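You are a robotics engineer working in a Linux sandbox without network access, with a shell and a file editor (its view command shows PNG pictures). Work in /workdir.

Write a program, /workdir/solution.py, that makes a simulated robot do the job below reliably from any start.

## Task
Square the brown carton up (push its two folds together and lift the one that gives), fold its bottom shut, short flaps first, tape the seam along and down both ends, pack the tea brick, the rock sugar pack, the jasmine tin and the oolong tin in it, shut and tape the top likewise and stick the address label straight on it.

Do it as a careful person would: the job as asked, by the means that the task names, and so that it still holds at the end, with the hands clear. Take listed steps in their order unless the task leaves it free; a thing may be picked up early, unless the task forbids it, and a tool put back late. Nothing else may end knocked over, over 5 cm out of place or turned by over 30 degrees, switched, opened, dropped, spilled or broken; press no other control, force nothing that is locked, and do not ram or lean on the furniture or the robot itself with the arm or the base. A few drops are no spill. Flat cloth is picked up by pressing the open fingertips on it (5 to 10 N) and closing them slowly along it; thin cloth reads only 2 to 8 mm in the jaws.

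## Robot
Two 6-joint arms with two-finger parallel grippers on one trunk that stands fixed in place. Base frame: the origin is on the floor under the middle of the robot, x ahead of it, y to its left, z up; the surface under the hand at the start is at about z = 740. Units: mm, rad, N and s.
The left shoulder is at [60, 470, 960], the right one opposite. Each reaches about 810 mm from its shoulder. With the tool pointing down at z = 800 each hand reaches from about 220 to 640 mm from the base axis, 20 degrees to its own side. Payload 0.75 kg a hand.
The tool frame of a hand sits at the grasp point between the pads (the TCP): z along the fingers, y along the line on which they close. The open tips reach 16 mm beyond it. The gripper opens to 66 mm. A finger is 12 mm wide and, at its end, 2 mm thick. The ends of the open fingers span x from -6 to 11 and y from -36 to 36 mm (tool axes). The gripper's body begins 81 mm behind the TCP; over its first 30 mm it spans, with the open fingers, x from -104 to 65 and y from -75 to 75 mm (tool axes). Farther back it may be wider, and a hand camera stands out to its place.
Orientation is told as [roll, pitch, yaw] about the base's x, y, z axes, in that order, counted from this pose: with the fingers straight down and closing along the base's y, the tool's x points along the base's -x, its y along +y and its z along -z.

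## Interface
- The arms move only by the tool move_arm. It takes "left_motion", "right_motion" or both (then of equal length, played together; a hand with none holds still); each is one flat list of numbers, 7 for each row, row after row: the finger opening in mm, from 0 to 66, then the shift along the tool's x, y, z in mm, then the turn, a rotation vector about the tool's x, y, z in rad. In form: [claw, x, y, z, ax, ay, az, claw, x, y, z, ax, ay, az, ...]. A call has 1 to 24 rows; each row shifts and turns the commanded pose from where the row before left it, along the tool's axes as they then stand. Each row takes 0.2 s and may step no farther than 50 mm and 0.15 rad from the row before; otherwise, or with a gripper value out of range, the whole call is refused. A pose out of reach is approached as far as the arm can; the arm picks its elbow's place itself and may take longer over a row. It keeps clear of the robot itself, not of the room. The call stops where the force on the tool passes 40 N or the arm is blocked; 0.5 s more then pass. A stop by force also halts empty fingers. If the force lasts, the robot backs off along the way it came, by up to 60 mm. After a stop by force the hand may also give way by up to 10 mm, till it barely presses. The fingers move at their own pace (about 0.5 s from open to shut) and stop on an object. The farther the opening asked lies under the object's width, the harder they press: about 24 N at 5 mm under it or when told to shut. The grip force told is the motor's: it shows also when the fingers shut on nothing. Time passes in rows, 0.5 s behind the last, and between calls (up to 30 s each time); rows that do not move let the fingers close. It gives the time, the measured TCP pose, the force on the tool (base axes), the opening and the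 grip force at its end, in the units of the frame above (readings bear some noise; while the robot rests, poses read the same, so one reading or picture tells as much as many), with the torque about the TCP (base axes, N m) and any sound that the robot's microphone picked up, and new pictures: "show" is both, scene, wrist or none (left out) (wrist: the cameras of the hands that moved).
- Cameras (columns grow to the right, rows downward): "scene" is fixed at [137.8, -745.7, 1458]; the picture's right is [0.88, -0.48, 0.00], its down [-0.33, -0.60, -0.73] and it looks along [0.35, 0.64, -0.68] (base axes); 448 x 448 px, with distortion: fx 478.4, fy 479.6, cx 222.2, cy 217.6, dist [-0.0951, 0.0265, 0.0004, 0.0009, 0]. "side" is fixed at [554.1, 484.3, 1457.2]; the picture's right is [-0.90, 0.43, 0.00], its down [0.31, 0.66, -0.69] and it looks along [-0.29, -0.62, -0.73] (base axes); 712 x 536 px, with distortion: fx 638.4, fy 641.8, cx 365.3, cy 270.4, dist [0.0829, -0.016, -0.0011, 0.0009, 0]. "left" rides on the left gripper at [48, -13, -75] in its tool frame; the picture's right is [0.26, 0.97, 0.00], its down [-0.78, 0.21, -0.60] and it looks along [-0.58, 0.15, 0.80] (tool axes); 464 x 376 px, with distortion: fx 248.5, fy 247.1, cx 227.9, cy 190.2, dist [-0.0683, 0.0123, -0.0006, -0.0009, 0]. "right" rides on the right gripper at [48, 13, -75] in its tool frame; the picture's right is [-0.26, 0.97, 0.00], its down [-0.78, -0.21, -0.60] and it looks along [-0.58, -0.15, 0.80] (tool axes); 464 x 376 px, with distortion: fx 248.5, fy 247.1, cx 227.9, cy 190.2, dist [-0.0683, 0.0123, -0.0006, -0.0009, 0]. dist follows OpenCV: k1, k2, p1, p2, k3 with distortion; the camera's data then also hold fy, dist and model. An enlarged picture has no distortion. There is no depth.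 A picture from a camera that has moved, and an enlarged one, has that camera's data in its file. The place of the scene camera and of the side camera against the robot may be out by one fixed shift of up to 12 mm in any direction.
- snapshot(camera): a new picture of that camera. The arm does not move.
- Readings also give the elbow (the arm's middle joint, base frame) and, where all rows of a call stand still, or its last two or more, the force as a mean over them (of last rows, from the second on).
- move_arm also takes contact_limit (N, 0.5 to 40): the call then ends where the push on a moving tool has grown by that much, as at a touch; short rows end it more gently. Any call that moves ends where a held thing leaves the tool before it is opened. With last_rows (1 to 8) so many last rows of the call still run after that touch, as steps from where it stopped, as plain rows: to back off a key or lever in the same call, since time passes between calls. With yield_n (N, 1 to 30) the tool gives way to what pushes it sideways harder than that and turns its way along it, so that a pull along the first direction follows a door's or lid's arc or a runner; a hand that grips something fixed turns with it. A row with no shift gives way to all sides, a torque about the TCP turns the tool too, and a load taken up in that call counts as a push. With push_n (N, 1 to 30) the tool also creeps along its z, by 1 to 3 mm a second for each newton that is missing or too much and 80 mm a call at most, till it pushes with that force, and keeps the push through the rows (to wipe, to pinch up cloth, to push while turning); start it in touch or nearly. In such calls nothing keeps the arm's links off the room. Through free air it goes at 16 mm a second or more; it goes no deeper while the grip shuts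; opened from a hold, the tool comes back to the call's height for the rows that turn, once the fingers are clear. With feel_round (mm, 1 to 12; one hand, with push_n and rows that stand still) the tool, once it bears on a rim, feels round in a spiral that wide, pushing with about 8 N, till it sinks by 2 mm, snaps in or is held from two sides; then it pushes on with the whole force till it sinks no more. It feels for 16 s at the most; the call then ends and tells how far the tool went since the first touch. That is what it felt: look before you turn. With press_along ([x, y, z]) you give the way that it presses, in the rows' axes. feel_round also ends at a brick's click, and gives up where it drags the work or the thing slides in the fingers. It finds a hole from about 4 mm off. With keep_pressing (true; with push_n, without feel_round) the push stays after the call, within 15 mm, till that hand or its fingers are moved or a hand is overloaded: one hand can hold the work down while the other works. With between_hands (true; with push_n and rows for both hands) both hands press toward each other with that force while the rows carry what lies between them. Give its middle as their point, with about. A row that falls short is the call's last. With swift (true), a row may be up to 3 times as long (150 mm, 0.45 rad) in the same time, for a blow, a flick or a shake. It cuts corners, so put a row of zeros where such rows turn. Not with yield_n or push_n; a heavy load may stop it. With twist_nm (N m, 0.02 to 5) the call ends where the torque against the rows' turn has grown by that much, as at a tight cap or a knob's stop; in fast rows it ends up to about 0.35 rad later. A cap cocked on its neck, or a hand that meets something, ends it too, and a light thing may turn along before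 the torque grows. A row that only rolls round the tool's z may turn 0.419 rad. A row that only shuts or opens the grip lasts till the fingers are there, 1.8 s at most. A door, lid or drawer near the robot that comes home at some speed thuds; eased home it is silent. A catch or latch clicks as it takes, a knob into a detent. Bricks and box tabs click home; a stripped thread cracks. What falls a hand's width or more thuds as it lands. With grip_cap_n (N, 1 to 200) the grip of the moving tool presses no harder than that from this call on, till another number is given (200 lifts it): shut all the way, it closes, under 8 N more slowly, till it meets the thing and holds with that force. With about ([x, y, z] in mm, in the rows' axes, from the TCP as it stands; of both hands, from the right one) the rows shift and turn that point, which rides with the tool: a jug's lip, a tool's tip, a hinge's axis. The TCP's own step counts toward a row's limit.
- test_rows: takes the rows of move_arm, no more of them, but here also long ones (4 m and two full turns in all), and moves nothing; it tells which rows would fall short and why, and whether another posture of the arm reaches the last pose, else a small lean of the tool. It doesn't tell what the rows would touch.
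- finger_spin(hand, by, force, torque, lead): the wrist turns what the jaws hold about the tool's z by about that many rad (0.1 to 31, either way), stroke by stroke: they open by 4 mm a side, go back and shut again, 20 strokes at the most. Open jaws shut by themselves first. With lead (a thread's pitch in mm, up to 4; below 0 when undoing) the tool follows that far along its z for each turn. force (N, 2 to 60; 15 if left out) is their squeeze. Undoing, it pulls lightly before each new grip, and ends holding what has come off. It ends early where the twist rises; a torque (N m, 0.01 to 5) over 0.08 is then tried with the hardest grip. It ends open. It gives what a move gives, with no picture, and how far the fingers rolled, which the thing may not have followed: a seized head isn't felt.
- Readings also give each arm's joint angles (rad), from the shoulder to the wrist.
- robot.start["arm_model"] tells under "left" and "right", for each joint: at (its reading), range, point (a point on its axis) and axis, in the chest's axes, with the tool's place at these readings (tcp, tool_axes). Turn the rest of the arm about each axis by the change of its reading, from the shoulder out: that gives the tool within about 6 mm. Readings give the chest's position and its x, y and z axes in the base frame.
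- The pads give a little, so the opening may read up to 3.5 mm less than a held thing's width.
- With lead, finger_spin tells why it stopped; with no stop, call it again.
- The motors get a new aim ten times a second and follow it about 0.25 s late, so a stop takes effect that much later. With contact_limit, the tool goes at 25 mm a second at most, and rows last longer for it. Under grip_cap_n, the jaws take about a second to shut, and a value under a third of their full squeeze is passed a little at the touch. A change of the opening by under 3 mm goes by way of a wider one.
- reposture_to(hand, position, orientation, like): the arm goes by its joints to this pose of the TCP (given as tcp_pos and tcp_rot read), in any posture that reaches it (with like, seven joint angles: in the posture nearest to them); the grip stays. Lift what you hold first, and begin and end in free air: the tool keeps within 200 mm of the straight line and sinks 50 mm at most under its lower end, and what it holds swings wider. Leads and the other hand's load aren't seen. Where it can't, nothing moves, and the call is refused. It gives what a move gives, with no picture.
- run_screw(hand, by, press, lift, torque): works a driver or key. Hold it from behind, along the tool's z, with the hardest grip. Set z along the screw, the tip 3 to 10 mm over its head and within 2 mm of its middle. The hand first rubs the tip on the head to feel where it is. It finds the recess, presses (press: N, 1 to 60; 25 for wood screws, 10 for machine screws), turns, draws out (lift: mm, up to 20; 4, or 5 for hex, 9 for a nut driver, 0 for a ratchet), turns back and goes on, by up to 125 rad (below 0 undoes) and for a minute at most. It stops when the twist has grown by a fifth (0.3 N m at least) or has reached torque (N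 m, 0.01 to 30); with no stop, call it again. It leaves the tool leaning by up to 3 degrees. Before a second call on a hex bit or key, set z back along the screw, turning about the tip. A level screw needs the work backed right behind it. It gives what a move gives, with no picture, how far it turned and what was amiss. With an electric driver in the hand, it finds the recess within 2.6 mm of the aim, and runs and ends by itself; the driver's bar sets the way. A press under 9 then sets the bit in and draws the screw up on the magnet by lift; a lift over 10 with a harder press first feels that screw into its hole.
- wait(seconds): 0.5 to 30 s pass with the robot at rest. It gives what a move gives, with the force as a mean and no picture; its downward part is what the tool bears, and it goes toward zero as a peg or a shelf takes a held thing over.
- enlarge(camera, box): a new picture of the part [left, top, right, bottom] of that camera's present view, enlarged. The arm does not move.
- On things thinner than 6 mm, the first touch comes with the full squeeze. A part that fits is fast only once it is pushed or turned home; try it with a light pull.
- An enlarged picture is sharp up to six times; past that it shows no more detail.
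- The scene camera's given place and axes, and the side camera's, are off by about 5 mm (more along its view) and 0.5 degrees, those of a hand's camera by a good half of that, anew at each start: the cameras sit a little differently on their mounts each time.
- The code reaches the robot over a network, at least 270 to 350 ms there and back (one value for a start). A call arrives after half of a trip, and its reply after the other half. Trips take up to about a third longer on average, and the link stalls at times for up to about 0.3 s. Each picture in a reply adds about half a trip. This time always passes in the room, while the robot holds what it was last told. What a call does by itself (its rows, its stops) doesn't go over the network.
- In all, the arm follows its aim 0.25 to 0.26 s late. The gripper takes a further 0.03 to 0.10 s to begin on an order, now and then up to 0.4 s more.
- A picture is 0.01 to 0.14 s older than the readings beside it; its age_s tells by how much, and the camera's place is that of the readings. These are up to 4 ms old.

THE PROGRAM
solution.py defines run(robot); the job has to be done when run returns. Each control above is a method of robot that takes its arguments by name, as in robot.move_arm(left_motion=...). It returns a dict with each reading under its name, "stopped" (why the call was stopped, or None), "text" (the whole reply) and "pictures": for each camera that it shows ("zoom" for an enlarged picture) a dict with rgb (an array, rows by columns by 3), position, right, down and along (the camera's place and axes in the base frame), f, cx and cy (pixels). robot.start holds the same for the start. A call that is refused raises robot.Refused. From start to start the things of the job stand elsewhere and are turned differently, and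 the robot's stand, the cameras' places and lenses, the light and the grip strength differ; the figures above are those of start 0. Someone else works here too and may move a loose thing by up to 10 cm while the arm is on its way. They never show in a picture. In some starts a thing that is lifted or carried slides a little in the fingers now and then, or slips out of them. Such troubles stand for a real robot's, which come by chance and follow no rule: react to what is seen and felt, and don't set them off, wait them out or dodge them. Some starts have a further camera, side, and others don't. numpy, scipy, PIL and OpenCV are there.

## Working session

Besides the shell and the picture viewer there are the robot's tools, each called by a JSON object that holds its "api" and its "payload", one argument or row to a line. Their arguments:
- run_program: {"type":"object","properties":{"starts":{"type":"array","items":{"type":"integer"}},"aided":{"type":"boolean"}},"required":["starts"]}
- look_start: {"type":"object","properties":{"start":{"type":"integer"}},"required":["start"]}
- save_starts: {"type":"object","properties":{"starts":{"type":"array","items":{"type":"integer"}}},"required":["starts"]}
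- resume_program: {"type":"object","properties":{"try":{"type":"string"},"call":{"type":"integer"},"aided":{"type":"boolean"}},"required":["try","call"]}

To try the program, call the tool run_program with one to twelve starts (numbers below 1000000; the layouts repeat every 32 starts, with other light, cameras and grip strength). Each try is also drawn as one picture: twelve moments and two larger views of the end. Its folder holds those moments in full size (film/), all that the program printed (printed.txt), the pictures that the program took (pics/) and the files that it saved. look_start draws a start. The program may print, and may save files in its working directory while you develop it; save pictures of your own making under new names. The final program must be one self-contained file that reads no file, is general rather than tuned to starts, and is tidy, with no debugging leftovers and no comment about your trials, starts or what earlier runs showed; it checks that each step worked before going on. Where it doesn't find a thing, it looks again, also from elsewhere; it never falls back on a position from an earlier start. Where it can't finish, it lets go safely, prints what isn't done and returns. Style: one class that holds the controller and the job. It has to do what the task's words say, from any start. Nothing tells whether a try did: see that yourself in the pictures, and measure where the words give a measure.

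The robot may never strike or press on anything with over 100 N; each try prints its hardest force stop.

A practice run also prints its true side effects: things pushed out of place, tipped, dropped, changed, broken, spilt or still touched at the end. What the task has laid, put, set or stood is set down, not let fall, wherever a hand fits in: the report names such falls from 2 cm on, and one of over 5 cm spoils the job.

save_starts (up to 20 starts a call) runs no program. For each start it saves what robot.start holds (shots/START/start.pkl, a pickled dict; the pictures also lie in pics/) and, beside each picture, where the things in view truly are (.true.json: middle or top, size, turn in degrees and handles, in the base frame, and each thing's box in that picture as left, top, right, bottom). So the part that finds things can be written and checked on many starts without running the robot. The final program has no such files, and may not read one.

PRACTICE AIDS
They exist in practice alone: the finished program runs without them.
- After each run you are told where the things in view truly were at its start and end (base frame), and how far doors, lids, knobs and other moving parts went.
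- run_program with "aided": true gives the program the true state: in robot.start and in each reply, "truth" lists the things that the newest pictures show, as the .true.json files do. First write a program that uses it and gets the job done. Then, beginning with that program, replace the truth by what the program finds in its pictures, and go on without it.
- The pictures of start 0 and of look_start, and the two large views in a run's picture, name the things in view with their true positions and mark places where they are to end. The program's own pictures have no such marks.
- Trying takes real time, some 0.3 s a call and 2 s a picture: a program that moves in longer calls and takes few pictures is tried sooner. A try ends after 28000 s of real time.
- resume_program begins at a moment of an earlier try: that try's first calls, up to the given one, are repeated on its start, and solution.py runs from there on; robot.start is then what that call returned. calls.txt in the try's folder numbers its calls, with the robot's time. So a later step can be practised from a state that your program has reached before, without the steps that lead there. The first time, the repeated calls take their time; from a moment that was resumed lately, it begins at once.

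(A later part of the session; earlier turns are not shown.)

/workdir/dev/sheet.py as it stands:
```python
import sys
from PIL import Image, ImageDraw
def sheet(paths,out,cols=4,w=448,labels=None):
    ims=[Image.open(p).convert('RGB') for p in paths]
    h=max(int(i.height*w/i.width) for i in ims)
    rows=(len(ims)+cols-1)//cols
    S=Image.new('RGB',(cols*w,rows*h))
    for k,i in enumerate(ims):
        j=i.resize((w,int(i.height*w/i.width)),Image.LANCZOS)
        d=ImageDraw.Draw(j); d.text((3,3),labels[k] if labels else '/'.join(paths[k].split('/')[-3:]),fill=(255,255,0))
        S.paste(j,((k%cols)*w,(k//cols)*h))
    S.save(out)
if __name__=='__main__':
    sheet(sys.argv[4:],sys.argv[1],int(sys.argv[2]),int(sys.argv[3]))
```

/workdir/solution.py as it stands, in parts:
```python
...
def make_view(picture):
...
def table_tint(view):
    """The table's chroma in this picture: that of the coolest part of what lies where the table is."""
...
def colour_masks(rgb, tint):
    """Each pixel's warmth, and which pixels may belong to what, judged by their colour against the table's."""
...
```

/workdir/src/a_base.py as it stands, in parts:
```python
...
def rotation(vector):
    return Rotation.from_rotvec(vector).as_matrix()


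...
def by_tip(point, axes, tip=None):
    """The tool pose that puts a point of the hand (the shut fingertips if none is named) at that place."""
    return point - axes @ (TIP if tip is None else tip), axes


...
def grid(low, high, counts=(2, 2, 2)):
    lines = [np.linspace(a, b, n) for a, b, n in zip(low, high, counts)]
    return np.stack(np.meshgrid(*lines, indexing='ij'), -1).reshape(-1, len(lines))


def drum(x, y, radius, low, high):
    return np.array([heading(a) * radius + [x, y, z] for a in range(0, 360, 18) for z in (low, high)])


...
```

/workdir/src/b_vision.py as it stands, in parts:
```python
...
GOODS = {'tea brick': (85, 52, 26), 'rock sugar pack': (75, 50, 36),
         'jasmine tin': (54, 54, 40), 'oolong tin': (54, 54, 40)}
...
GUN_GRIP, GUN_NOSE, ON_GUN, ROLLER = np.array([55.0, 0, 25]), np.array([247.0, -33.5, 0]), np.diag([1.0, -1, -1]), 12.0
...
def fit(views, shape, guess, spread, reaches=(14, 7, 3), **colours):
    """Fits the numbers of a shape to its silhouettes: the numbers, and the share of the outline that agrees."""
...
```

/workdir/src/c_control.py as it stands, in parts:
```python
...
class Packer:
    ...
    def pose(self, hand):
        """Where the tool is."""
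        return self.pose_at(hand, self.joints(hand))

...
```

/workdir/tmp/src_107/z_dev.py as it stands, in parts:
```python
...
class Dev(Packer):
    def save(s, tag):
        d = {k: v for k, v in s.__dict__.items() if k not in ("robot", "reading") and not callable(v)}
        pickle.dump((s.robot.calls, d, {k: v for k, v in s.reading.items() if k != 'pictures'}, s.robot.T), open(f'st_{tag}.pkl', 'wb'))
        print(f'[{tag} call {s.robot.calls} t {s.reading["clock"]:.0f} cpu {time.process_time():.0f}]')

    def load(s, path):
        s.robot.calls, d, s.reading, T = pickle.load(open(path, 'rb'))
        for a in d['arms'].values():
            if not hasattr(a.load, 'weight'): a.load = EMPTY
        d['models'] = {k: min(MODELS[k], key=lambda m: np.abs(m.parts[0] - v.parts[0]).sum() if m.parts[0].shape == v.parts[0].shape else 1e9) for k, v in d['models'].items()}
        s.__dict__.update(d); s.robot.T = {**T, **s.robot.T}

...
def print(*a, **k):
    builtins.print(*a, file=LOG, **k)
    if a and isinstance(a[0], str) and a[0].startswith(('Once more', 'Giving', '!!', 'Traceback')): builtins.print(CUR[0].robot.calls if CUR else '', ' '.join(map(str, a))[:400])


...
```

View /workdir/tmp/o.png

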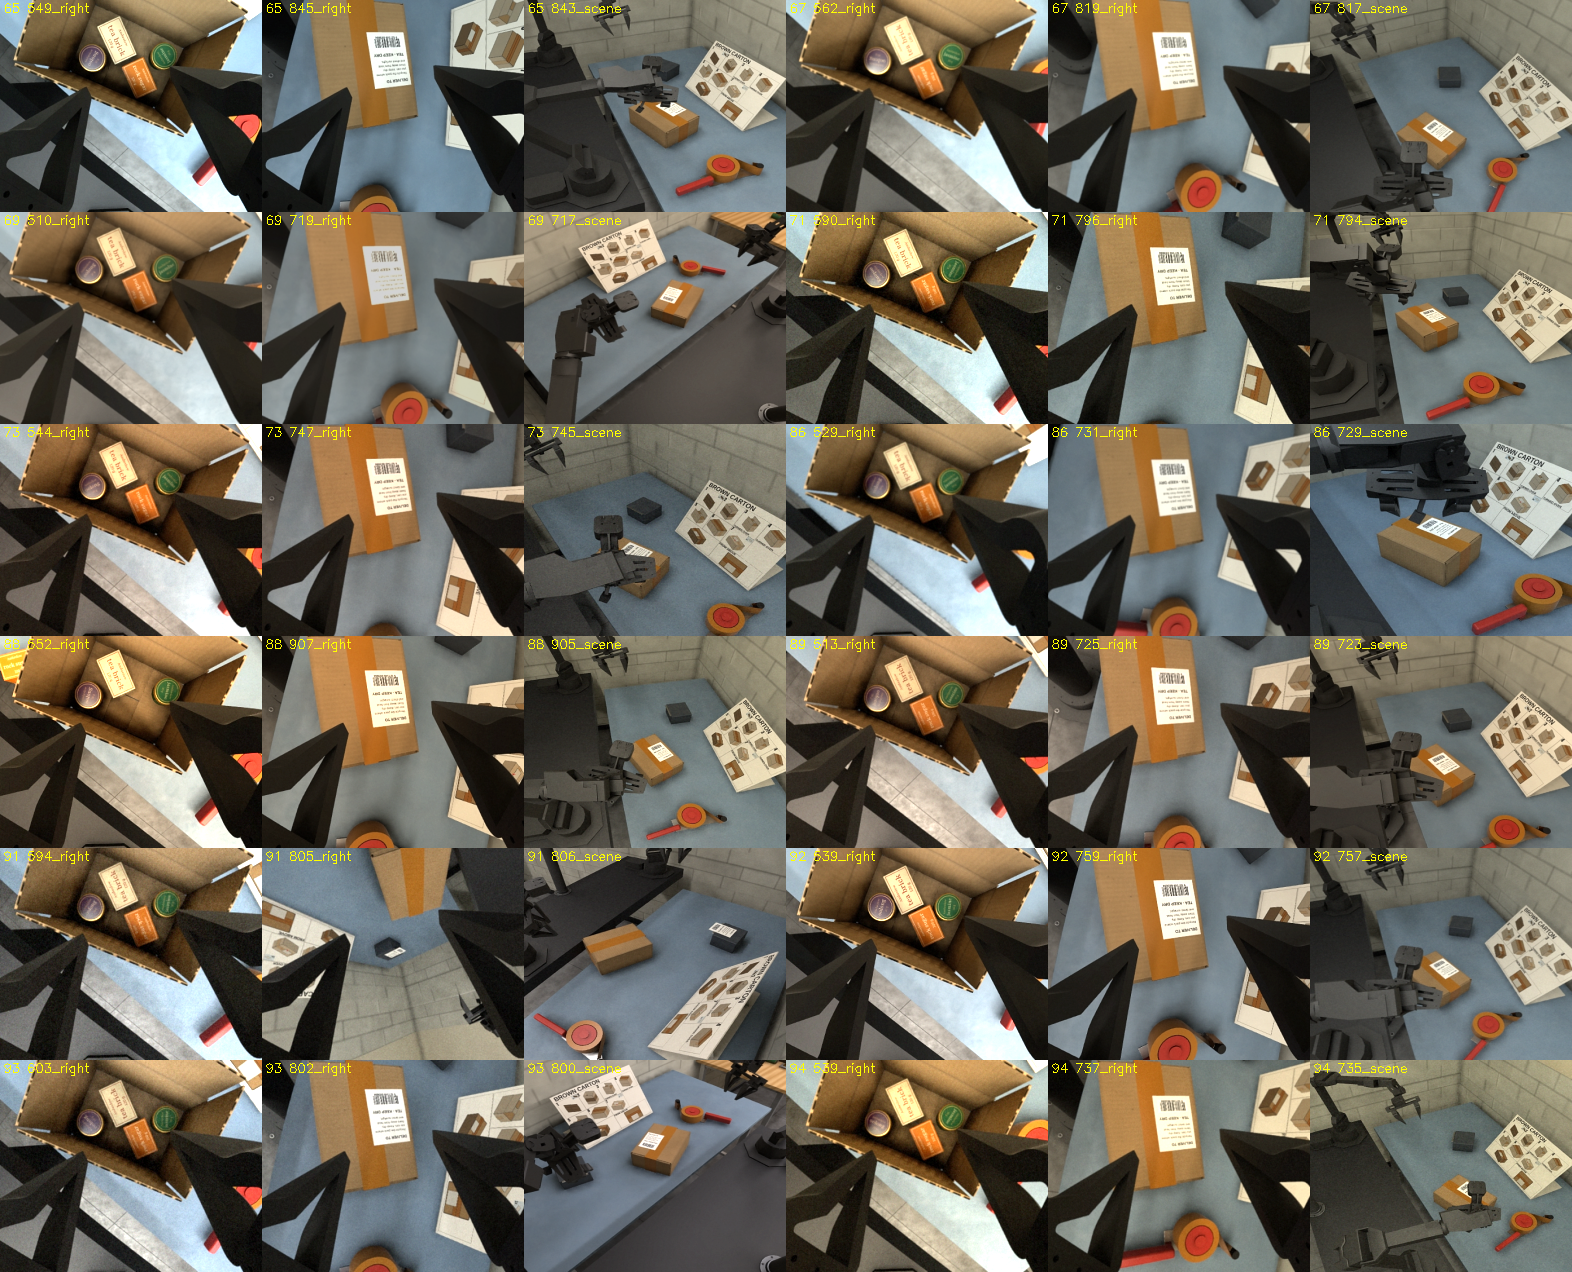

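```bash
cd /workdir; python3 - <<'E'
import glob, json, os, numpy as np
d='runs/108_start88'
pics = sorted(glob.glob(d + '/pics/*.png'), key=lambda p: int(os.path.basename(p).split('_')[0]))
for p in pics:
    n=int(os.path.basename(p).split('_')[0])
    if 380<n<680 and ('right' in p or 'left' in p):
        j=json.load(open(p[:-3]+'json')); print(os.path.basename(p)[:-4], np.round(j['position']).astype(int), round(j['along'][2],2), end=' | ')
E
ls runs/108_start88/pics | grep -E "scene.png" | sort -n | tr '\n' ' '
```

```text
399_left [ 310  309 1146] -0.72 | 401_left [400 222 895] -0.57 | 422_left [ 189   44 1007] -0.67 | 429_right [222  68 876] -0.36 | 442_right [ 357 -225 1086] -0.99 | 445_right [ 355 -225 1083] -0.97 | 450_left [ 392  259 1141] -0.71 | 454_right [267   1 860] -0.23 | 462_left [ 325  230 1150] -0.36 | 484_left [ 303  322 1072] -0.67 | 490_right [260  35 859] -0.28 | 497_left [ 329  229 1151] -0.36 | 520_right [ 357 -222 1087] -0.99 | 522_right [ 355 -223 1084] -0.97 | 524_right [ 355 -223 1084] -0.97 | 525_left [ 329  228 1151] -0.35 | 528_right [ 357 -223 1086] -0.99 | 530_right [ 355 -224 1082] -0.97 | 535_left [ 312  271 1077] -0.46 | 539_right [238  73 876] -0.36 | 550_right [ 357 -222 1087] -0.99 | 552_right [ 354 -225 1081] -0.97 | 555_right [ 261 -107 1105] -0.95 | 559_left [ 284  207 1145] -0.67 | 563_right [189  80 877] -0.35 | 570_left [ 328  233 1151] -0.36 | 591_left [ 327  233 1152] -0.36 | 592_right [ 231 -477 1128] -0.45 | 633_left [ 325  233 1152] -0.36 | 634_right [ 231 -476 1130] -0.45 | 637_left [ 325  233 1152] -0.36 | 638_right [ 231 -476 1131] -0.45 | 643_right [ 201 -562 1153] -0.73 | 648_right [ 458 -552  915] -0.8 | 655_right [ 459 -558  839] -0.8 | 659_right [ 392 -420  919] 0.42 | 661_left [ 324  235 1153] -0.36 | 000_scene.png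 006_scene.png 049_scene.png 056_scene.png 069_scene.png 102_scene.png 106_scene.png 126_scene.png 182_scene.png 186_scene.png 188_scene.png 196_scene.png 208_scene.png 269_scene.png 279_scene.png 281_scene.png 291_scene.png 306_scene.png 310_scene.png 322_scene.png 324_scene.png 334_scene.png 359_scene.png 378_scene.png 397_scene.png 420_scene.png 448_scene.png 463_scene.png 482_scene.png 498_scene.png 523_scene.png 533_scene.png 553_scene.png 557_scene.png 571_scene.png 593_scene.png 635_scene.png 639_scene.png 641_scene.png 649_scene.png 662_scene.png 719_scene.png 740_scene.png 755_scene.png 757_scene.png 769_scene.png 782_scene.png 836_scene.png 846_scene.png 848_scene.png 858_scene.png 860_scene.png 869_scene.png 905_scene.png 
```

View /workdir/runs/108_start88/film.png

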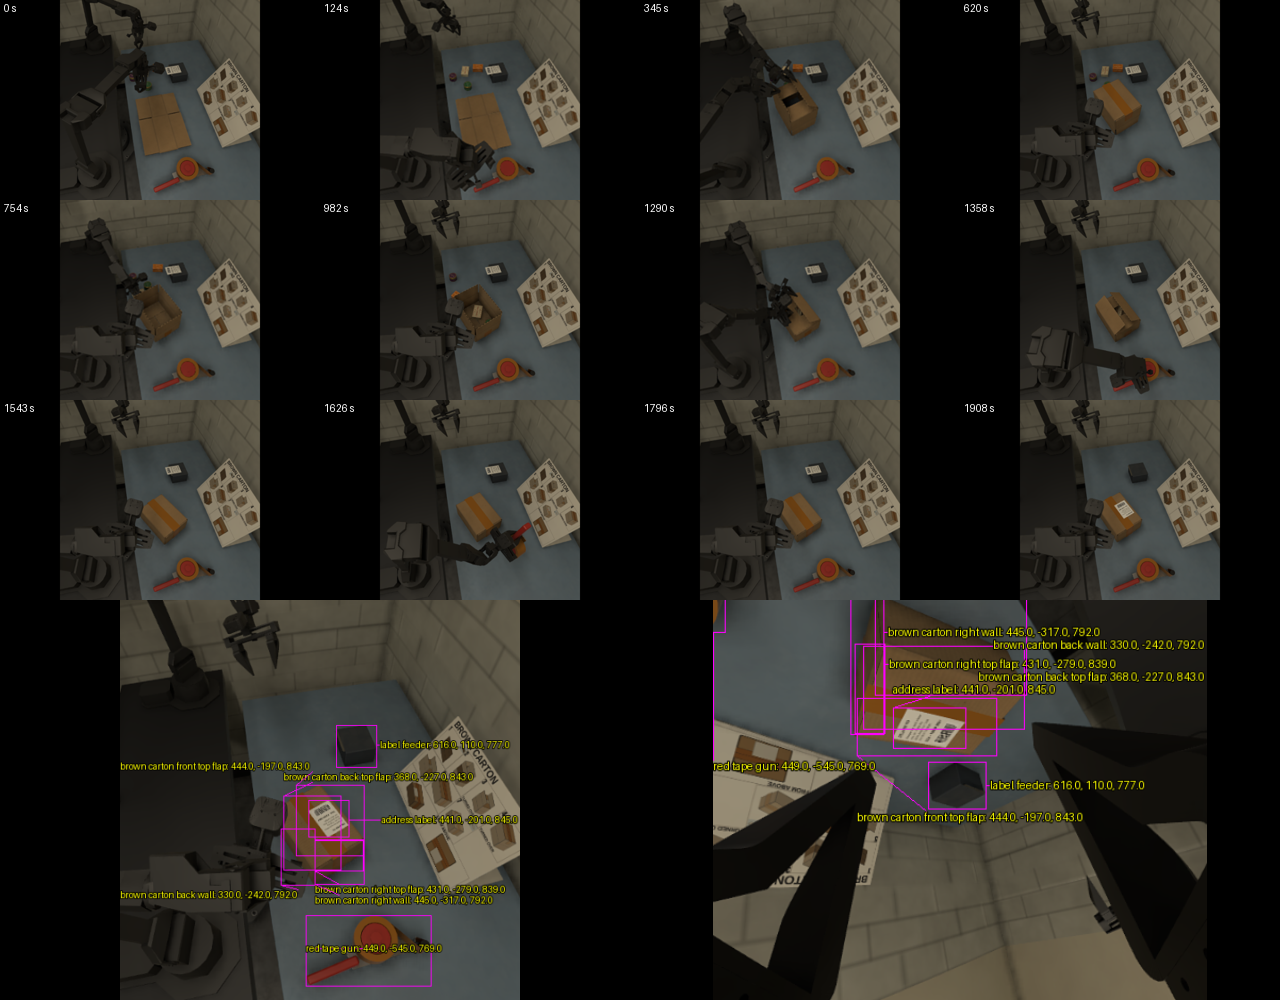

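```bash
cd /workdir; cat > tmp/m1.py <<'E'
import sys, glob, json, os; sys.path.insert(0, '.')
from solution import *
from PIL import Image
def load(p):
    j = json.load(open(p[:-3] + 'json')); j['rgb'] = np.array(Image.open(p).convert('RGB')); return make_view(j)
def tint_of(d, cam):
    pics = sorted(glob.glob(d + f'/pics/*_{cam}.png'), key=lambda p: int(os.path.basename(p).split('_')[0]))
    ts = [t for t in (table_tint(load(p)) for p in pics[1:14]) if t is not None][:9]
    return np.median(ts, 0)
if __name__ == '__main__':
    d = 'runs/108_start88'; t = tint_of(d, 'right'); cells = []
    for n in (442, 445, 520, 522):
        v = load(f'{d}/pics/{n}_right.png'); w, m = colour_masks(v.rgb, t)
        im = np.clip(v.rgb * 1.8, 0, 255).astype(np.uint8); im[m['rock sugar pack']] = (0, 0, 255); im[m['tea brick']] = (255, 0, 255); im[m['oolong tin']] = (0,255,255); im[m['jasmine tin']] = (0,255,0); cells.append(im)
    Image.fromarray(np.hstack(cells)).save('tmp/o.png')
E
python3 tmp/m1.py
```

```text
(no output)
```

View /workdir/tmp/o.png

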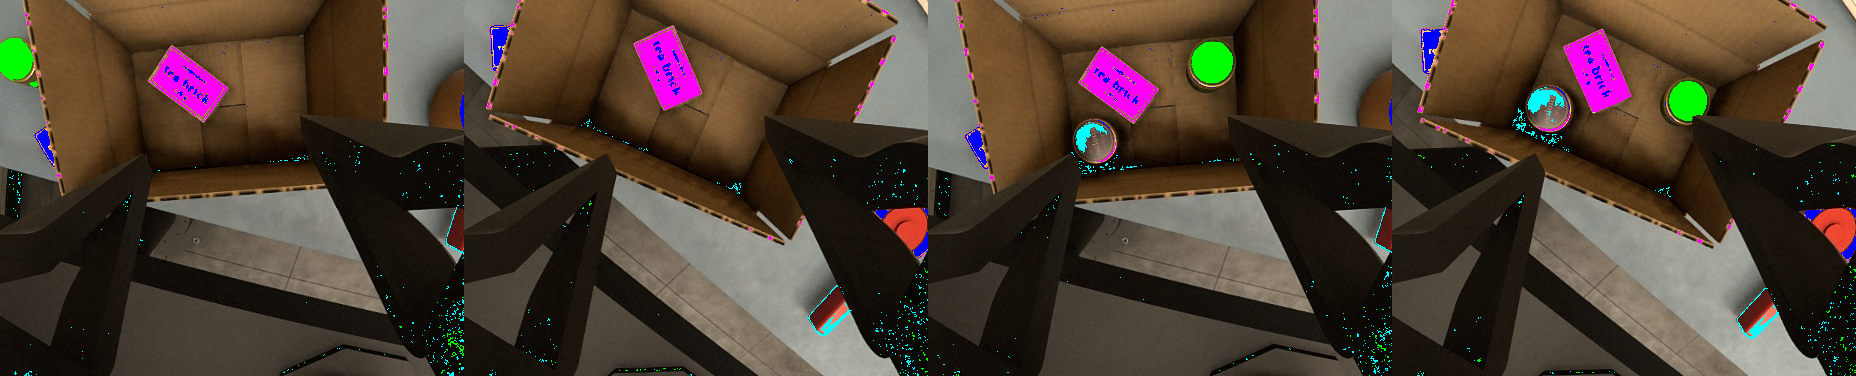

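```bash
cd /workdir; cat > tmp/m2.py <<'E'
from m1 import *
for d in sorted(glob.glob('runs/10[578]_start*')):
    pics = sorted(glob.glob(d + '/pics/*_right.png'), key=lambda p: int(os.path.basename(p).split('_')[0]))
    sel = []
    for p in pics[25:]:
        j = json.load(open(p[:-3] + 'json')); pos = np.array(j['position'])
        if j['along'][2] < -0.94 and np.linalg.norm(pos[:2] - (360, -220)) < 60 and pos[2] > 1050: sel.append(p)
    if not sel: continue
    t = tint_of(d, 'right'); out = []
    for p in sel:
        w, m = colour_masks(load(p).rgb, t)
        out.append(os.path.basename(p)[:3] + ':' + ' '.join('%2.0f' % (99 * cv2.blur(m[n].astype(np.float32), (15, 15))[15:180, 100:345].max()) for n in GOODS))
    print(d[5:], ' | '.join(out))
E
cd /workdir; PYTHONPATH=tmp python3 tmp/m2.py
```

```text
Traceback (most recent call last):
  File "/workdir/tmp/m2.py", line 1, in <module>
    from m1 import *
  File "/workdir/tmp/m1.py", line 2, in <module>
    from solution import *
  File "/workdir/solution.py", line 12, in <module>
    import cv2
ModuleNotFoundError: No module named 'cv2'
```

```bash
cd /workdir; python3 tmp/m2.py
```

```text
105_start13 462:84 12  0  0
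105_start16 493:99 99  2 32
105_start18 333: 5  2  0  1
105_start22 501:99 97 99 16
107_start36 468:99 99 99 20 | 470:96 98 99 14 | 529:99 99 99 77 | 531:98 97 99 95
107_start38 573:93 98 99 82 | 575:91 98 99 92
107_start40 484:93 85 99 69
107_start42 538:99 99 99 57 | 540:99 99 99 68
107_start43 530:92 93 99 93
107_start47 487:97 95 99 60
107_start49 550:95 98 99 56
107_start51 497:95 98 99 83 | 499:99 99 99 96
107_start53 577:99 99 99 56 | 579:99 99 99 84
107_start55 487:99 98 99 58 | 489:99 98 99 84
108_start65 547:92 67 99 82 | 549:97 99 99 93
108_start67 350: 0  1  0  0 | 352: 0  2  0  0 | 560:99 98 99 51 | 562:99 99 99 59
108_start69 508:99 93 99 76 | 510:99 98 99 83
108_start71 588:98 98 99 67 | 590:99 99 99 70
108_start73 542:95 90 99 66 | 544:94 95 99 77
108_start86 527:98 98 99 84 | 529:99 99 99 94
108_start88 442:96 26  1  7 | 445:99 26  0  7 | 520:97 28 99 78 | 522:99 28 99 95 | 524:99 25 99 92 | 528:98 28 99 77 | 530:99 24 99 84 | 550:97 26 99 78 | 552:97 27 99 95
108_start89 511:88 84 99 61 | 513:99 97 99 75
108_start91 475:97 96 11 38 | 477:97 99  7 28 | 521:97 90 14 30 | 523:99 99  7 38 | 592:97 98 99 72 | 594:99 99 99 96
108_start92 537:89 59 99 70 | 539:99 99 99 88
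108_start93 601:83 64 99 69 | 603:94 95 99 81
108_start94 537:98 99 99 62 | 539:99 99 99 80
```

```bash
cd /workdir; sed -i "s/cv2.blur(m\[n\].astype/cv2.blur((m[n] \& m['lit']).astype/" tmp/m2.py; python3 tmp/m2.py | cut -c1-150; cat tmp/dry.py | head -70; cat tmp/d13.py
```

```text
105_start13 462:84 12  0  0
105_start16 493:99 99  0  0
105_start18 333: 5  2  0  0
105_start22 501:99 97 99  0
107_start36 468:99 99 99  0 | 470:96 98 99  0 | 529:99 99 99 77 | 531:98 97 99 95
107_start38 573:93 98 99 82 | 575:91 98 99 92
107_start40 484:93 85 99 69
107_start42 538:99 99 99 57 | 540:99 99 99 68
107_start43 530:92 93 99 93
107_start47 487:97 95 99 60
107_start49 550:95 98 99 56
107_start51 497:95 98 99 83 | 499:99 99 99 96
107_start53 577:99 99 99 56 | 579:99 99 99 84
107_start55 487:99 98 99 58 | 489:99 98 99 84
108_start65 547:92 67 99 82 | 549:97 99 99 93
108_start67 350: 0  1  0  0 | 352: 0  2  0  0 | 560:99 98 99 51 | 562:99 99 99 59
108_start69 508:99 93 99 76 | 510:99 98 99 83
108_start71 588:98 98 99 67 | 590:99 99 99 70
108_start73 542:95 90 99 66 | 544:94 95 99 77
108_start86 527:98 98 99 84 | 529:99 99 99 94
108_start88 442:96 26  0  0 | 445:99 26  0  0 | 520:97 28 99 78 | 522:99 28 99 95 | 524:99 25 99 92 | 528:98 28 99 77 | 530:99 24 99 84 | 550:97 26 99
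108_start89 511:88 84 99 61 | 513:99 97 99 75
108_start91 475:97 96  0  2 | 477:97 99  1  2 | 521:97 90  0  1 | 523:99 99  0  1 | 592:97 98 99 72 | 594:99 99 99 96
108_start92 537:89 59 99 70 | 539:99 99 99 88
108_start93 601:83 64 99 69 | 603:94 95 99 81
108_start94 537:98 99 99 62 | 539:99 99 99 80
from off import *
import traceback
LAY2=pickle.load(open('tmp/lay2.pkl','rb'))
import core; core.print=lambda *a,**k: LOGS.append(' '.join(map(str,a)))
LOGS=[]
class Null:
    calls=0
    def __getattr__(s,k): return lambda *a,**k:None
class Dry(Packer):
    def __init__(s,n):
        s.arms={h:SimpleNamespace(offset=np.zeros(6),shift=np.zeros(3),gap=WIDE,load=EMPTY,goal=PARKED[h],trim=np.zeros(6),force=np.zeros(3),ordered=PARKED[h]) for h in HANDS}
        s.places,s.obstacles,s.sounds,s.homes,s.fallen,s.lane={}, {}, [], {}, set(), 4.0; s.models={k:m[0] for k,m in MODELS.items()}; s.robot=Null(); s.fixed=['scene']
        s.carton=SimpleNamespace(lying=True,sealed=False,shear=0.0,flaps=[0]*4); s.random=np.random.default_rng(0)
        P,s.edge=LAY2[n]; s.note_flat(P['carton'])
        for k in P:
            if k!='carton': s.note(k,P[k])
        s.homes=dict(s.places); s.worst={}; s.stage=''; s.held=set(); s.log=[]; s.setup()
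    def setup(s): pass
    def told_joints(s,h): return s.arms[h].goal-s.arms[h].offset
    def order(s,h,q,f): return q
    def play(s,tracks,**o):
        for h,t in tracks.items():
            a=s.arms[h]; Q=np.vstack([np.linspace(p,q,3)[1:] for p,q in zip([a.ordered]+list(t[:-1]),t)]); a.ordered=t[-1]
            c,r=s.spheres(h,Q); fn=sys._getframe(); names=[]
            while fn: names.append(fn.f_code.co_name); fn=fn.f_back
            st=[n for n in names if n not in('play','move','go','shift','grip','park','touch_down','grasp','look_at','look_from')]
            st=st[0] if st[0]!='travel' else 'travel/'+st[1]
            for k,b in list(s.obstacles.items())+[('body',ROBOT_BODY)]:
                if k!='carton' and k not in s.held:
                    d=min((distance_to(x,c)-r).min() for x in b); key=(st,h[0],k); s.worst[key]=min(s.worst.get(key,99),d)
            key=(st,h[0],'joint'); s.worst[key]=min(s.worst.get(key,99),(joint_room(Q-a.offset).min()+.1)*100)
            key=(st,h[0],'reach'); s.worst[key]=min(s.worst.get(key,99),(UPPER_ARM+FOREARM-np.linalg.norm(forward(h,Q)[3]-SHOULDER[h],axis=1)).min())
            key=(st,h[0],'base'); s.worst[key]=min(s.worst.get(key,99),np.linalg.norm((forward(h,Q)[3]-SHOULDER[h])[:,:2],axis=1).min()-175)
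        (c,r),(c2,r2)=[s.spheres(h,s.arms[h].goal) for h in HANDS]; key=(st,'','arms'); s.worst[key]=min(s.worst.get(key,99),(cdist(c,c2)-r[:,None]-r2).min())
    def settle(s,*a,**k): pass
    def opening(s,h): return 3
    def touch_down(s,h,pose,f): s.go(h,pose); return 0
    def see_flat(s): s.park(); return s.places['carton']
    def see_carton(s,hands=HANDS,states=()):
        if hands: s.park(*hands)
    def why(s,h,poses,gap=None,flipped=None):
        for p in poses:
            q,sl=s.solve(h,p[0],p[1],flipped); c,r=s.spheres(h,q,gap)
            D={k:min((distance_to(x,c)-r).min() for x in b) for k,b in list(s.obstacles.items())+[('body',ROBOT_BODY)]}; D['table']=(c[:,2]-r).min()-TABLE
            c2,r2=s.spheres(OTHER[h],s.arms[OTHER[h]].goal); D['other']=(cdist(c,c2)-r[:,None]-r2).min()
            print(p[0].round(),q.round(2).tolist(),'slack %.0f jr %.2f base %.0f'%(sl,joint_room(q),np.linalg.norm((forward(h,q)[3]-SHOULDER[h])[:2])),{k:round(v) for k,v in D.items() if v<25})
    def rep(s,*a): pass
    def shots(s): pass
    def gun_rep(s,*a): pass
    def true_place(s,*a): return ''
    def true_flat(s): return np.zeros(3)
    def see(s,n): return s.places[n]
    def see_again(s,n,v): return np.zeros(3)
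    def snap(s,*a): return []
    def reposture(s,h): s.arms[h].ordered=s.arms[h].goal
    def tr(s,*a): pass
    def show(s,lim=8): return '; '.join('%s %s %s %.0f'%(*k,v) for k,v in s.worst.items() if v<lim)
def each(f,starts=range(32),lim=8,cls=Dry):
    from multiprocessing import Pool
    global _one
    def _one(n):
        LOGS.clear(); j=cls(n); t=time.time(); e=''
        try: e=f(j) or ''
        except Trouble as x: e='!! %s @%s'%(x,[fr.name for fr in traceback.extract_tb(x.__traceback__)][2:5])
        return '%d %s | %s'%(n,e,j.show(lim))
    _one.__qualname__='_one'
    with Pool(2) as p:
        for r in p.imap(_one,starts): print(r)
from dry import *
class D(Dry):
    def opening(s,h): return s.models['tape gun'].width
    def __init__(s,n): super().__init__(n); s.n=n
def f(j):
    n=j.n; rng=np.random.default_rng(n+int(sys.argv[2])); out=[]
    j.homes['carton']=j.work_place(); j.note_carton(j.homes['carton'],lying=False,flaps=SPRUNG)
    while 1:
        j.models['tape gun']=MODELS['tape gun'][int(sys.argv[1])]; yaw=rng.uniform(0,180); p=np.r_[np.array([rng.uniform(430,540),rng.uniform(-660,-340)])-heading(yaw)[:2]*(220 if sys.argv[1]!='2' else 60),yaw]
        pts=np.vstack([placed(grid(*b,(3,3,2)),p) for b in j.models['tape gun'].boxes])
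        if j.free_around(pts,('tape gun',))>5 and pts[:,0].min()>j.edge-50: break
    j.note('tape gun',p); j.fallen.add('tape gun')
    for k in range(6):
        m=j.models['tape gun']; p=j.places['tape gun']
        if m is GUN_FLAT and not apart(p,j.homes['tape gun'],35,25): return ' '.join(out)
        try: j.turn_gun_over() if m is GUN_UPSIDE_DOWN else j.draw_gun_home()
        except Trouble as t: return ' '.join(out)+' !! %s %s %.0f'%(t,p.round(),j.left_room[0])
        r,c=j.left_room[:2]; w=j.left_room[2]; out.append('%s>%.0f'%(p.round(),r))
        if m is GUN_UPSIDE_DOWN and len(w)==15: j.models['tape gun']=GUN_FLAT
        if m.edgewise and np.linalg.norm(w[8][0]-w[11][0])>5:
            j.models['tape gun']=GUN_FLAT; q=j.places['tape gun']; j.note('tape gun',np.r_[placed(Y*-(29+m.edgewise[0]),q)[:2],q[2]+m.edgewise[1]])
    return '!! many '+' '.join(out)
each(f,cls=D,lim=-50)
```

```bash
cd /workdir; for s in 89 65 71 73 92 88 67; do echo "$s: $(grep reposture runs/108_start$s/calls.txt | awk '{printf "%s(%d) ", $1, $2}')"; done; python3 - <<'E'
import glob, os
for s in (65,71,73,92):
    pics = sorted(glob.glob(f'runs/108_start{s}/pics/*.png'), key=lambda p: int(os.path.basename(p).split('_')[0]))
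    print(s, ' '.join(os.path.basename(p)[:-4].replace('_right','r').replace('_left','l').replace('_scene','S') for p in pics if 'side' not in p and int(os.path.basename(p).split('_')[0])>45))
E
```

```text
89: 1(0) 2(1) 164(418) 236(583) 538(1136) 617(1307) 
65: 1(0) 2(2) 160(401) 227(546) 229(550) 244(585) 574(1189) 631(1312) 632(1313) 635(1319) 663(1391) 743(1563) 
71: 1(0) 2(2) 192(469) 269(638) 328(737) 330(741) 358(786) 360(790) 608(1246) 688(1417) 
73: 1(0) 2(2) 151(405) 229(573) 320(717) 322(720) 567(1179) 644(1342) 
92: 1(0) 2(2) 159(398) 208(476) 210(479) 273(631) 381(815) 383(818) 556(1162) 631(1330) 
88: 1(1) 2(2) 160(427) 238(610) 294(710) 296(713) 401(891) 402(893) 508(1127) 509(1128) 606(1349) 673(1478) 675(1482) 695(1534) 721(1589) 800(1770) 
67: 1(0) 2(2) 167(438) 245(612) 308(717) 310(720) 578(1240) 708(1516) 
65 046r 047S 052l 053r 054S 068l 070r 071S 105l 106r 107S 109l 110r 111S 130l 131r 132S 178l 179r 180S 182l 183r 184S 186S 188r 193r 194S 203r 208r 210l 211S 249r 251r 253r 265r 271S 273r 274S 276r 283r 284S 297S 299r 302l 303r 304S 306S 307r 308l 310r 312l 314l 315r 316S 328l 329r 330S 346l 347r 348S 350l 351r 352S 365l 366r 367S 369S 371l 373l 391S 393l 396r 407l 408S 429S 431l 433l 446S 448l 451r 457l 458S 476S 478l 482r 493l 494S 513S 515l 518r 530l 531S 547r 549r 552l 553r 554S 598l 599r 600S 602l 603r 604S 606S 608r 613r 614S 619r 623r 625l 626S 662r 663l 664S 666r 675l 676r 677S 679S 681r 682S 684r 693S 695r 696S 698r 704r 705S 712r 716r 718l 719S 764r 766r 768r 776S 778r 784l 785r 786S 788S 789r 790l 792r 794l 796l 797r 798S 800S 802l 805l 806S 814r 841l 842r 843S 845r
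71 047l 048r 050S 054S 056r 059r 091l 092r 093S 103l 104r 105S 136l 137r 138S 140l 141r 142S 160l 161r 162S 214l 215r 216S 218l 219r 220S 222S 224r 230r 231S 240r 244r 246l 247S 287r 289r 292r 301S 303r 309l 310r 311S 313S 314r 315l 317r 319l 321l 322r 323S 336l 337r 338S 340l 341r 342S 355l 356r 357S 359S 361l 364l 369S 371l 372S 374l 377l 400S 402l 403S 405l 408r 420l 421S 440S 442l 444l 465S 467l 470r 478l 479S 499S 501l 503l 517S 519l 524r 534l 535S 549S 551l 558r 569l 570S 588r 590r 593l 594r 595S 635l 636r 637S 639l 640r 641S 643S 645r 652r 653S 659r 663r 665l 666S 710r 712r 714r 723S 725r 731l 732r 733S 735S 736r 737l 739r 741l 743l 744r 745S 747S 749l 753l 754S 765r 792l 793r 794S 796r
73 047l 048r 050S 055l 056r 057S 069l 070r 071S 100l 101r 102S 104l 105r 106S 123l 124r 125S 169l 170r 171S 173l 174r 175S 177S 179r 184r 185S 195r 200r 202l 203S 244r 246r 248r 259S 261r 267l 268r 269S 271S 272r 273l 275r 277l 279l 280r 281S 297l 298r 299S 301l 302r 303S 315l 316r 317S 319S 321l 323l 348S 350l 353r 360S 362l 363S 365l 371S 373l 375l 389S 391l 394r 400l 401S 419S 421l 426r 437l 438S 453S 455l 459r 466l 467S 481S 483l 485l 502S 504l 510r 523l 524S 542r 544r 547l 548r 549S 592l 593r 594S 596l 597r 598S 600S 602r 608r 609S 619r 623r 625l 626S 664r 666r 668r 677S 679r 685l 686r 687S 689S 690r 691l 693r 695l 697l 698r 699S 701S 703l 708l 709S 720r 743l 744r 745S 747r
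92 046l 048l 049r 051S 056l 057r 058S 068l 069r 070S 104l 105r 106S 108l 109r 110S 129l 130r 131S 178l 179r 180S 182l 183r 184S 186S 188r 193r 195S 203r 208r 210l 211S 247r 248l 249S 251r 253r 255l 256S 293r 295r 298r 306S 308r 314l 315r 316S 318S 319r 320l 322r 324l 326l 327r 328S 341l 342r 343S 345l 346r 347S 358l 359r 360S 362S 364l 366l 381S 383l 387r 397l 398S 412S 414l 418l 423S 425l 427l 440S 442l 447r 460l 461S 481S 483l 486r 493l 494S 508S 510l 517r 523l 524S 537r 539r 542l 543r 544S 583l 584r 585S 587l 588r 589S 591S 593r 598r 599S 606r 610r 612l 613S 647r 649r 651r 663S 665r 666S 668r 674r 675S 684S 686r 689l 690r 691S 693S 694r 695l 697r 699l 701l 702r 703S 705S 707l 714l 715S 729r 755l 756r 757S 759r
```

```bash
cd /workdir; P=runs/108_start65/pics; python3 dev/sheet.py tmp/o.png 6 265 $P/208_right.png $P/249_right.png $P/253_right.png $P/265_right.png $P/271_scene.png $P/273_right.png $P/276_right.png $P/284_scene.png $P/623_right.png $P/662_right.png $P/664_scene.png $P/666_right.png  runs/108_start92/pics/208_right.png runs/108_start92/pics/247_right.png runs/108_start92/pics/249_scene.png runs/108_start88/pics/659_right.png  runs/108_start88/pics/71[0-9]_right.png; sed -n 215,245p runs/108_start65/calls.txt | tr '\n' '|'
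```

```text
215 517.0 s snapshot|216 521.9 s move_arm|217 522.2 s snapshot|218 525.3 s move_arm|219 525.7 s snapshot|220 532.6 s move_arm|221 533.7 s move_arm|222 534.7 s move_arm|223 535.8 s move_arm|224 536.8 s move_arm|225 542.5 s move_arm|226 545.9 s move_arm|227 546.9 s reposture_to|228 549.2 s move_arm|229 550.3 s reposture_to|230 550.6 s snapshot|231 554.9 s move_arm|232 555.9 s move_arm|233 557.1 s move_arm|234 558.8 s move_arm|235 562.6 s move_arm|236 563.0 s snapshot|237 563.5 s snapshot|238 566.4 s move_arm|239 570.0 s snapshot|240 570.5 s snapshot|241 572.5 s move_arm|242 582.6 s move_arm|243 583.9 s move_arm|244 585.9 s reposture_to|245 591.0 s move_arm|
```

View /workdir/tmp/o.png

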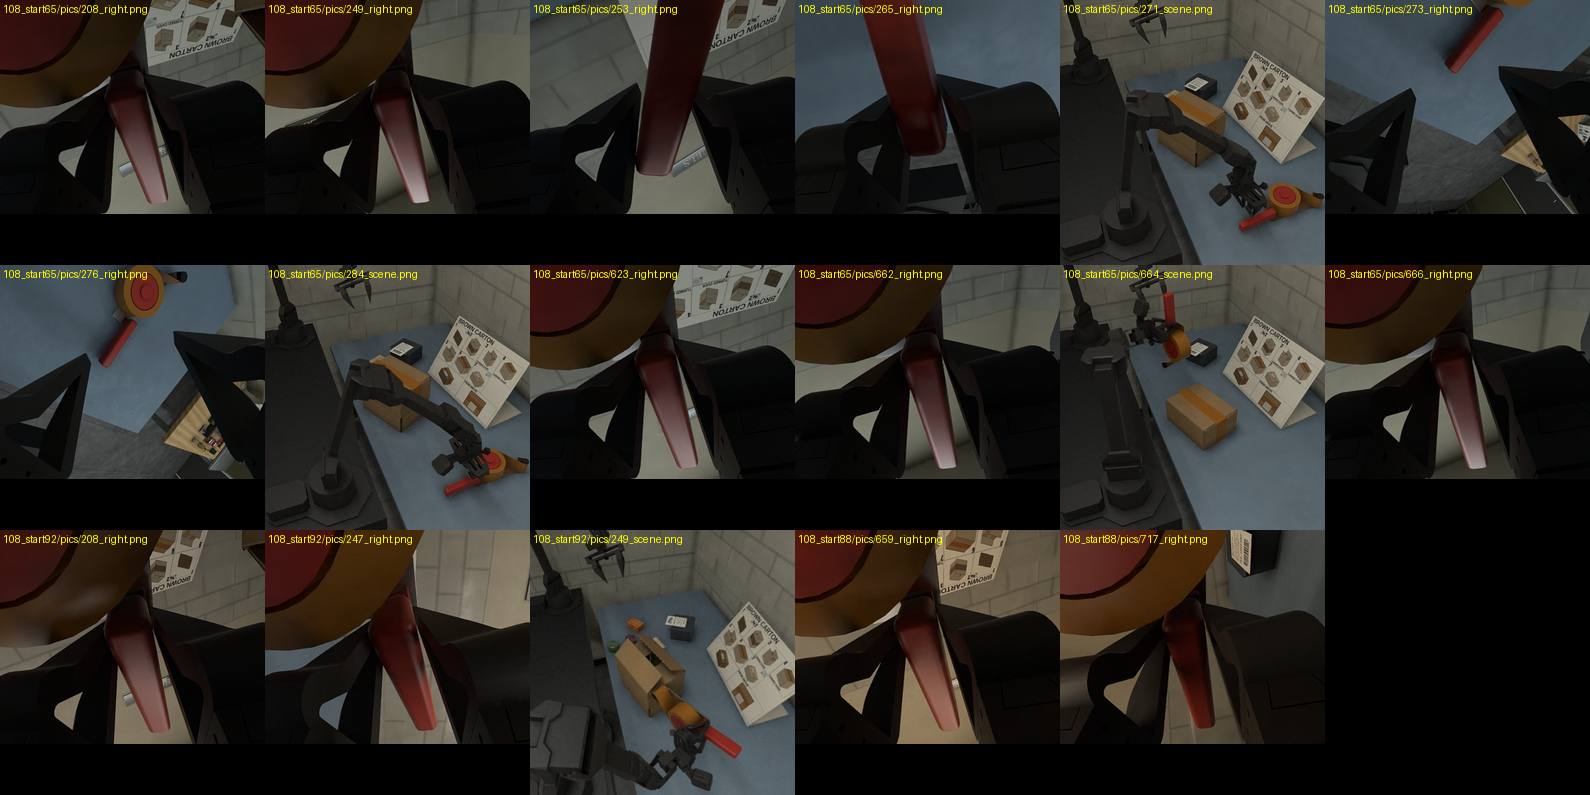

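```bash
cd /workdir; cat > tmp/m3.py <<'E'
from m1 import *
M = Rotation.from_matrix(np.array([[-0.26, 0.97, 0], [-0.78, -0.21, -0.6], [-0.58, -0.15, 0.8]]).T).as_matrix()
def seat_of(d, n, guesses):
    v = load(f'{d}/pics/{n}_right.png'); v.warmth, v.masks = colour_masks(v.rgb, tint_of(d, 'right'))
    axes = v.pose[1] @ M.T; position = v.pose[0] - axes @ [48, 13, -75]
    hub = drum(130, 26, 37, 52, 53)
    parts = [grid((-55, -10, 14), (71.5, 10, 42)), hub[hub[:, 0] < 120]]
    def seat(values):
        own = rotation(np.radians([0, *values[2:]])) @ ON_GUN
        return by_tip(np.array([values[0], 0, values[1]]), own, GUN_GRIP)
    def shape(values):
        origin, own = seat(values)
        return [position + (origin + part @ own.T) @ axes.T for part in parts]
    fits = [fit([v], shape, g, (10, 8, 10, 4), (9, 4, 2, 1.2), inside='pink', outside=('not pink',)) for g in guesses]
    values, a = max(fits, key=lambda r: r[1]); print(d[-2:], n, values.round(1), round(a, 2))
G = [(*g, 0) for g in [(0, 12, 0), (12, 10, 0), (0, 0, -14), (0, 0, 14)] + [(slid, 0, 0) for slid in range(0, 99, 14)]]
for n in (657, 663, 667, 706, 708, 710, 714, 716, 720, 722): seat_of('runs/108_start91', n, G)
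for n in (249, 251, 253, 265): seat_of('runs/108_start65', n, G)
E
python3 tmp/m3.py; cat tmp/off.py | head -20; cat tmp/d10.py; grep -h seat runs/107_start*/log.txt | awk '{$1="";print}' | tr -d '[]' | awk '{if ($4>7||$4<-7||$2>10||$2<-8) print}'
```

```text
91 657 [ 4.1 84.8 -7.9 -3.2] 0.51
91 663 [-0.7  6.1 -5.1 -4.3] 0.65
91 667 [ 3.5  0.1 -3.7 -2. ] 0.86
91 706 [  8.4  -1.1 -11.4  -0.4] 0.71
91 708 [ 10.3   8.2 -19.6  -1.6] 0.68
91 710 [  9.1   3.7 -17.4  -1.7] 0.75
91 714 [  9.3   2.6 -15.2  -1.4] 0.8
91 716 [  9.2   3.8 -18.3  -1.7] 0.77
91 720 [  9.2   3.3 -18.   -1.8] 0.82
91 722 [  9.2   2.6 -15.1  -1.3] 0.81
65 249 [-0.4  0.6 -0.4  0.7] 0.84
65 251 [-1.   0.2 -1.4 -0.1] 0.86
65 253 [ -2.2 -14.1  -7.3  24.2] 0.22
65 265 [  6.  -13.1 -17.3   1. ] 0.29
import sys,time,pickle,json,glob,os; sys.path.insert(0,'tmp')
os.system('cat src/[a-x]_*.py > tmp/core.py')
from core import *
np.set_printoptions(precision=1,suppress=True,linewidth=200)
def load(n,s,tag):
    c,d,r,T=pickle.load(open(f'runs/{n:03d}_start{s}/st_{tag}.pkl','rb')); j=Packer.__new__(Packer); j.__dict__.update(d); j.reading=r; j.T=T; return j
def draw(v,shapes=(),z=1.0,gain=1.3):
    im=cv2.resize((v.rgb*gain).clip(0,255).astype(np.uint8),None,fx=z,fy=z,interpolation=cv2.INTER_CUBIC)
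    for parts in shapes:
        for p in outline(v,parts)[1]: cv2.circle(im,tuple(((p+.5)*z*8-4).astype(int)),6,(0,255,0),-1,shift=3)
    return im
def sheet(ims,cols,out='tmp/o.png'):
    h,w=max(i.shape[0] for i in ims),max(i.shape[1] for i in ims); S=np.zeros((-(-len(ims)//cols)*h,cols*w,3),np.uint8)
    for k,i in enumerate(ims): S[k//cols*h:k//cols*h+i.shape[0],k%cols*w:k%cols*w+i.shape[1]]=i; cv2.putText(S,str(k),(k%cols*w+3,k//cols*h+14),0,.5,(255,255,0))
    cv2.imwrite(out,S[...,::-1])
def pic_view(j,path,s,flipped=False):
    from PIL import Image
    d=json.load(open(path[:-4]+'.json')); d['rgb']=np.array(Image.open(path).convert('RGB')); name=path.split('_')[-1][:-4]
    v=make_view(d); v.camera=name
    if name in HANDS:
from dry import *
class D(Dry):
    def opening(s,h): return s.models['tape gun'].width
    def see_gun_in_hand(s): s.hold('right','tape gun',*by_tip(np.zeros(3),rotation(np.radians([0,SEAT,0]))@ON_GUN,GUN_GRIP)); s.held={'tape gun'}
    def roll(s,*p): s.go('right',*p,step=8); return True
    def meet_wall(s,side,up,angle,dip=0.0):
        s.roll(s.rolling((side*(END+ROLLER+14),up,angle,dip))); s.roll(s.rolling((side*(END+ROLLER),up,angle,dip))); return side*(END+ROLLER)
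    def play(s,tracks,**o):
        if 'right' in tracks and s.arms['right'].load.name and sys._getframe(3).f_code.co_name=='roll':
            c,r=s.spheres('right',np.array(tracks['right'])); s.low=min(getattr(s,'low',99),(c[...,2]-r).min()-TABLE)
        super().play(tracks,**o)
SEAT=float(sys.argv[1]); sealed=int(sys.argv[2])
def f(j):
    j.arms['right'].offset[3]=np.radians(float(os.environ.get('Q4',0)))
    for g in GOODS:
        if j.places[g][1]<40 or sealed: j.obstacles.pop(g)
    j.carton.sealed=bool(sealed); j.homes['carton']=j.work_place(); j.note_carton(j.homes['carton']+OFF,lying=False,flaps=SPRUNG)
    j.tape_once(); j.lay_gun_down()
    return '%s %s ret %.0f %s low %.0f'%(j.places['carton'],' '.join(l.strip() for l in LOGS).replace('np.float64',''),*j.left_room[:2],j.low)
OFF=np.array(eval(sys.argv[3])) if len(sys.argv)>3 else np.zeros(3)
each(f,starts=range(0,32,int(sys.argv[4]) if len(sys.argv)>4 else 1),cls=D,lim=5)
 seat  0.4 9. -7.5 -3.9 0.68 22.4 33.4
```

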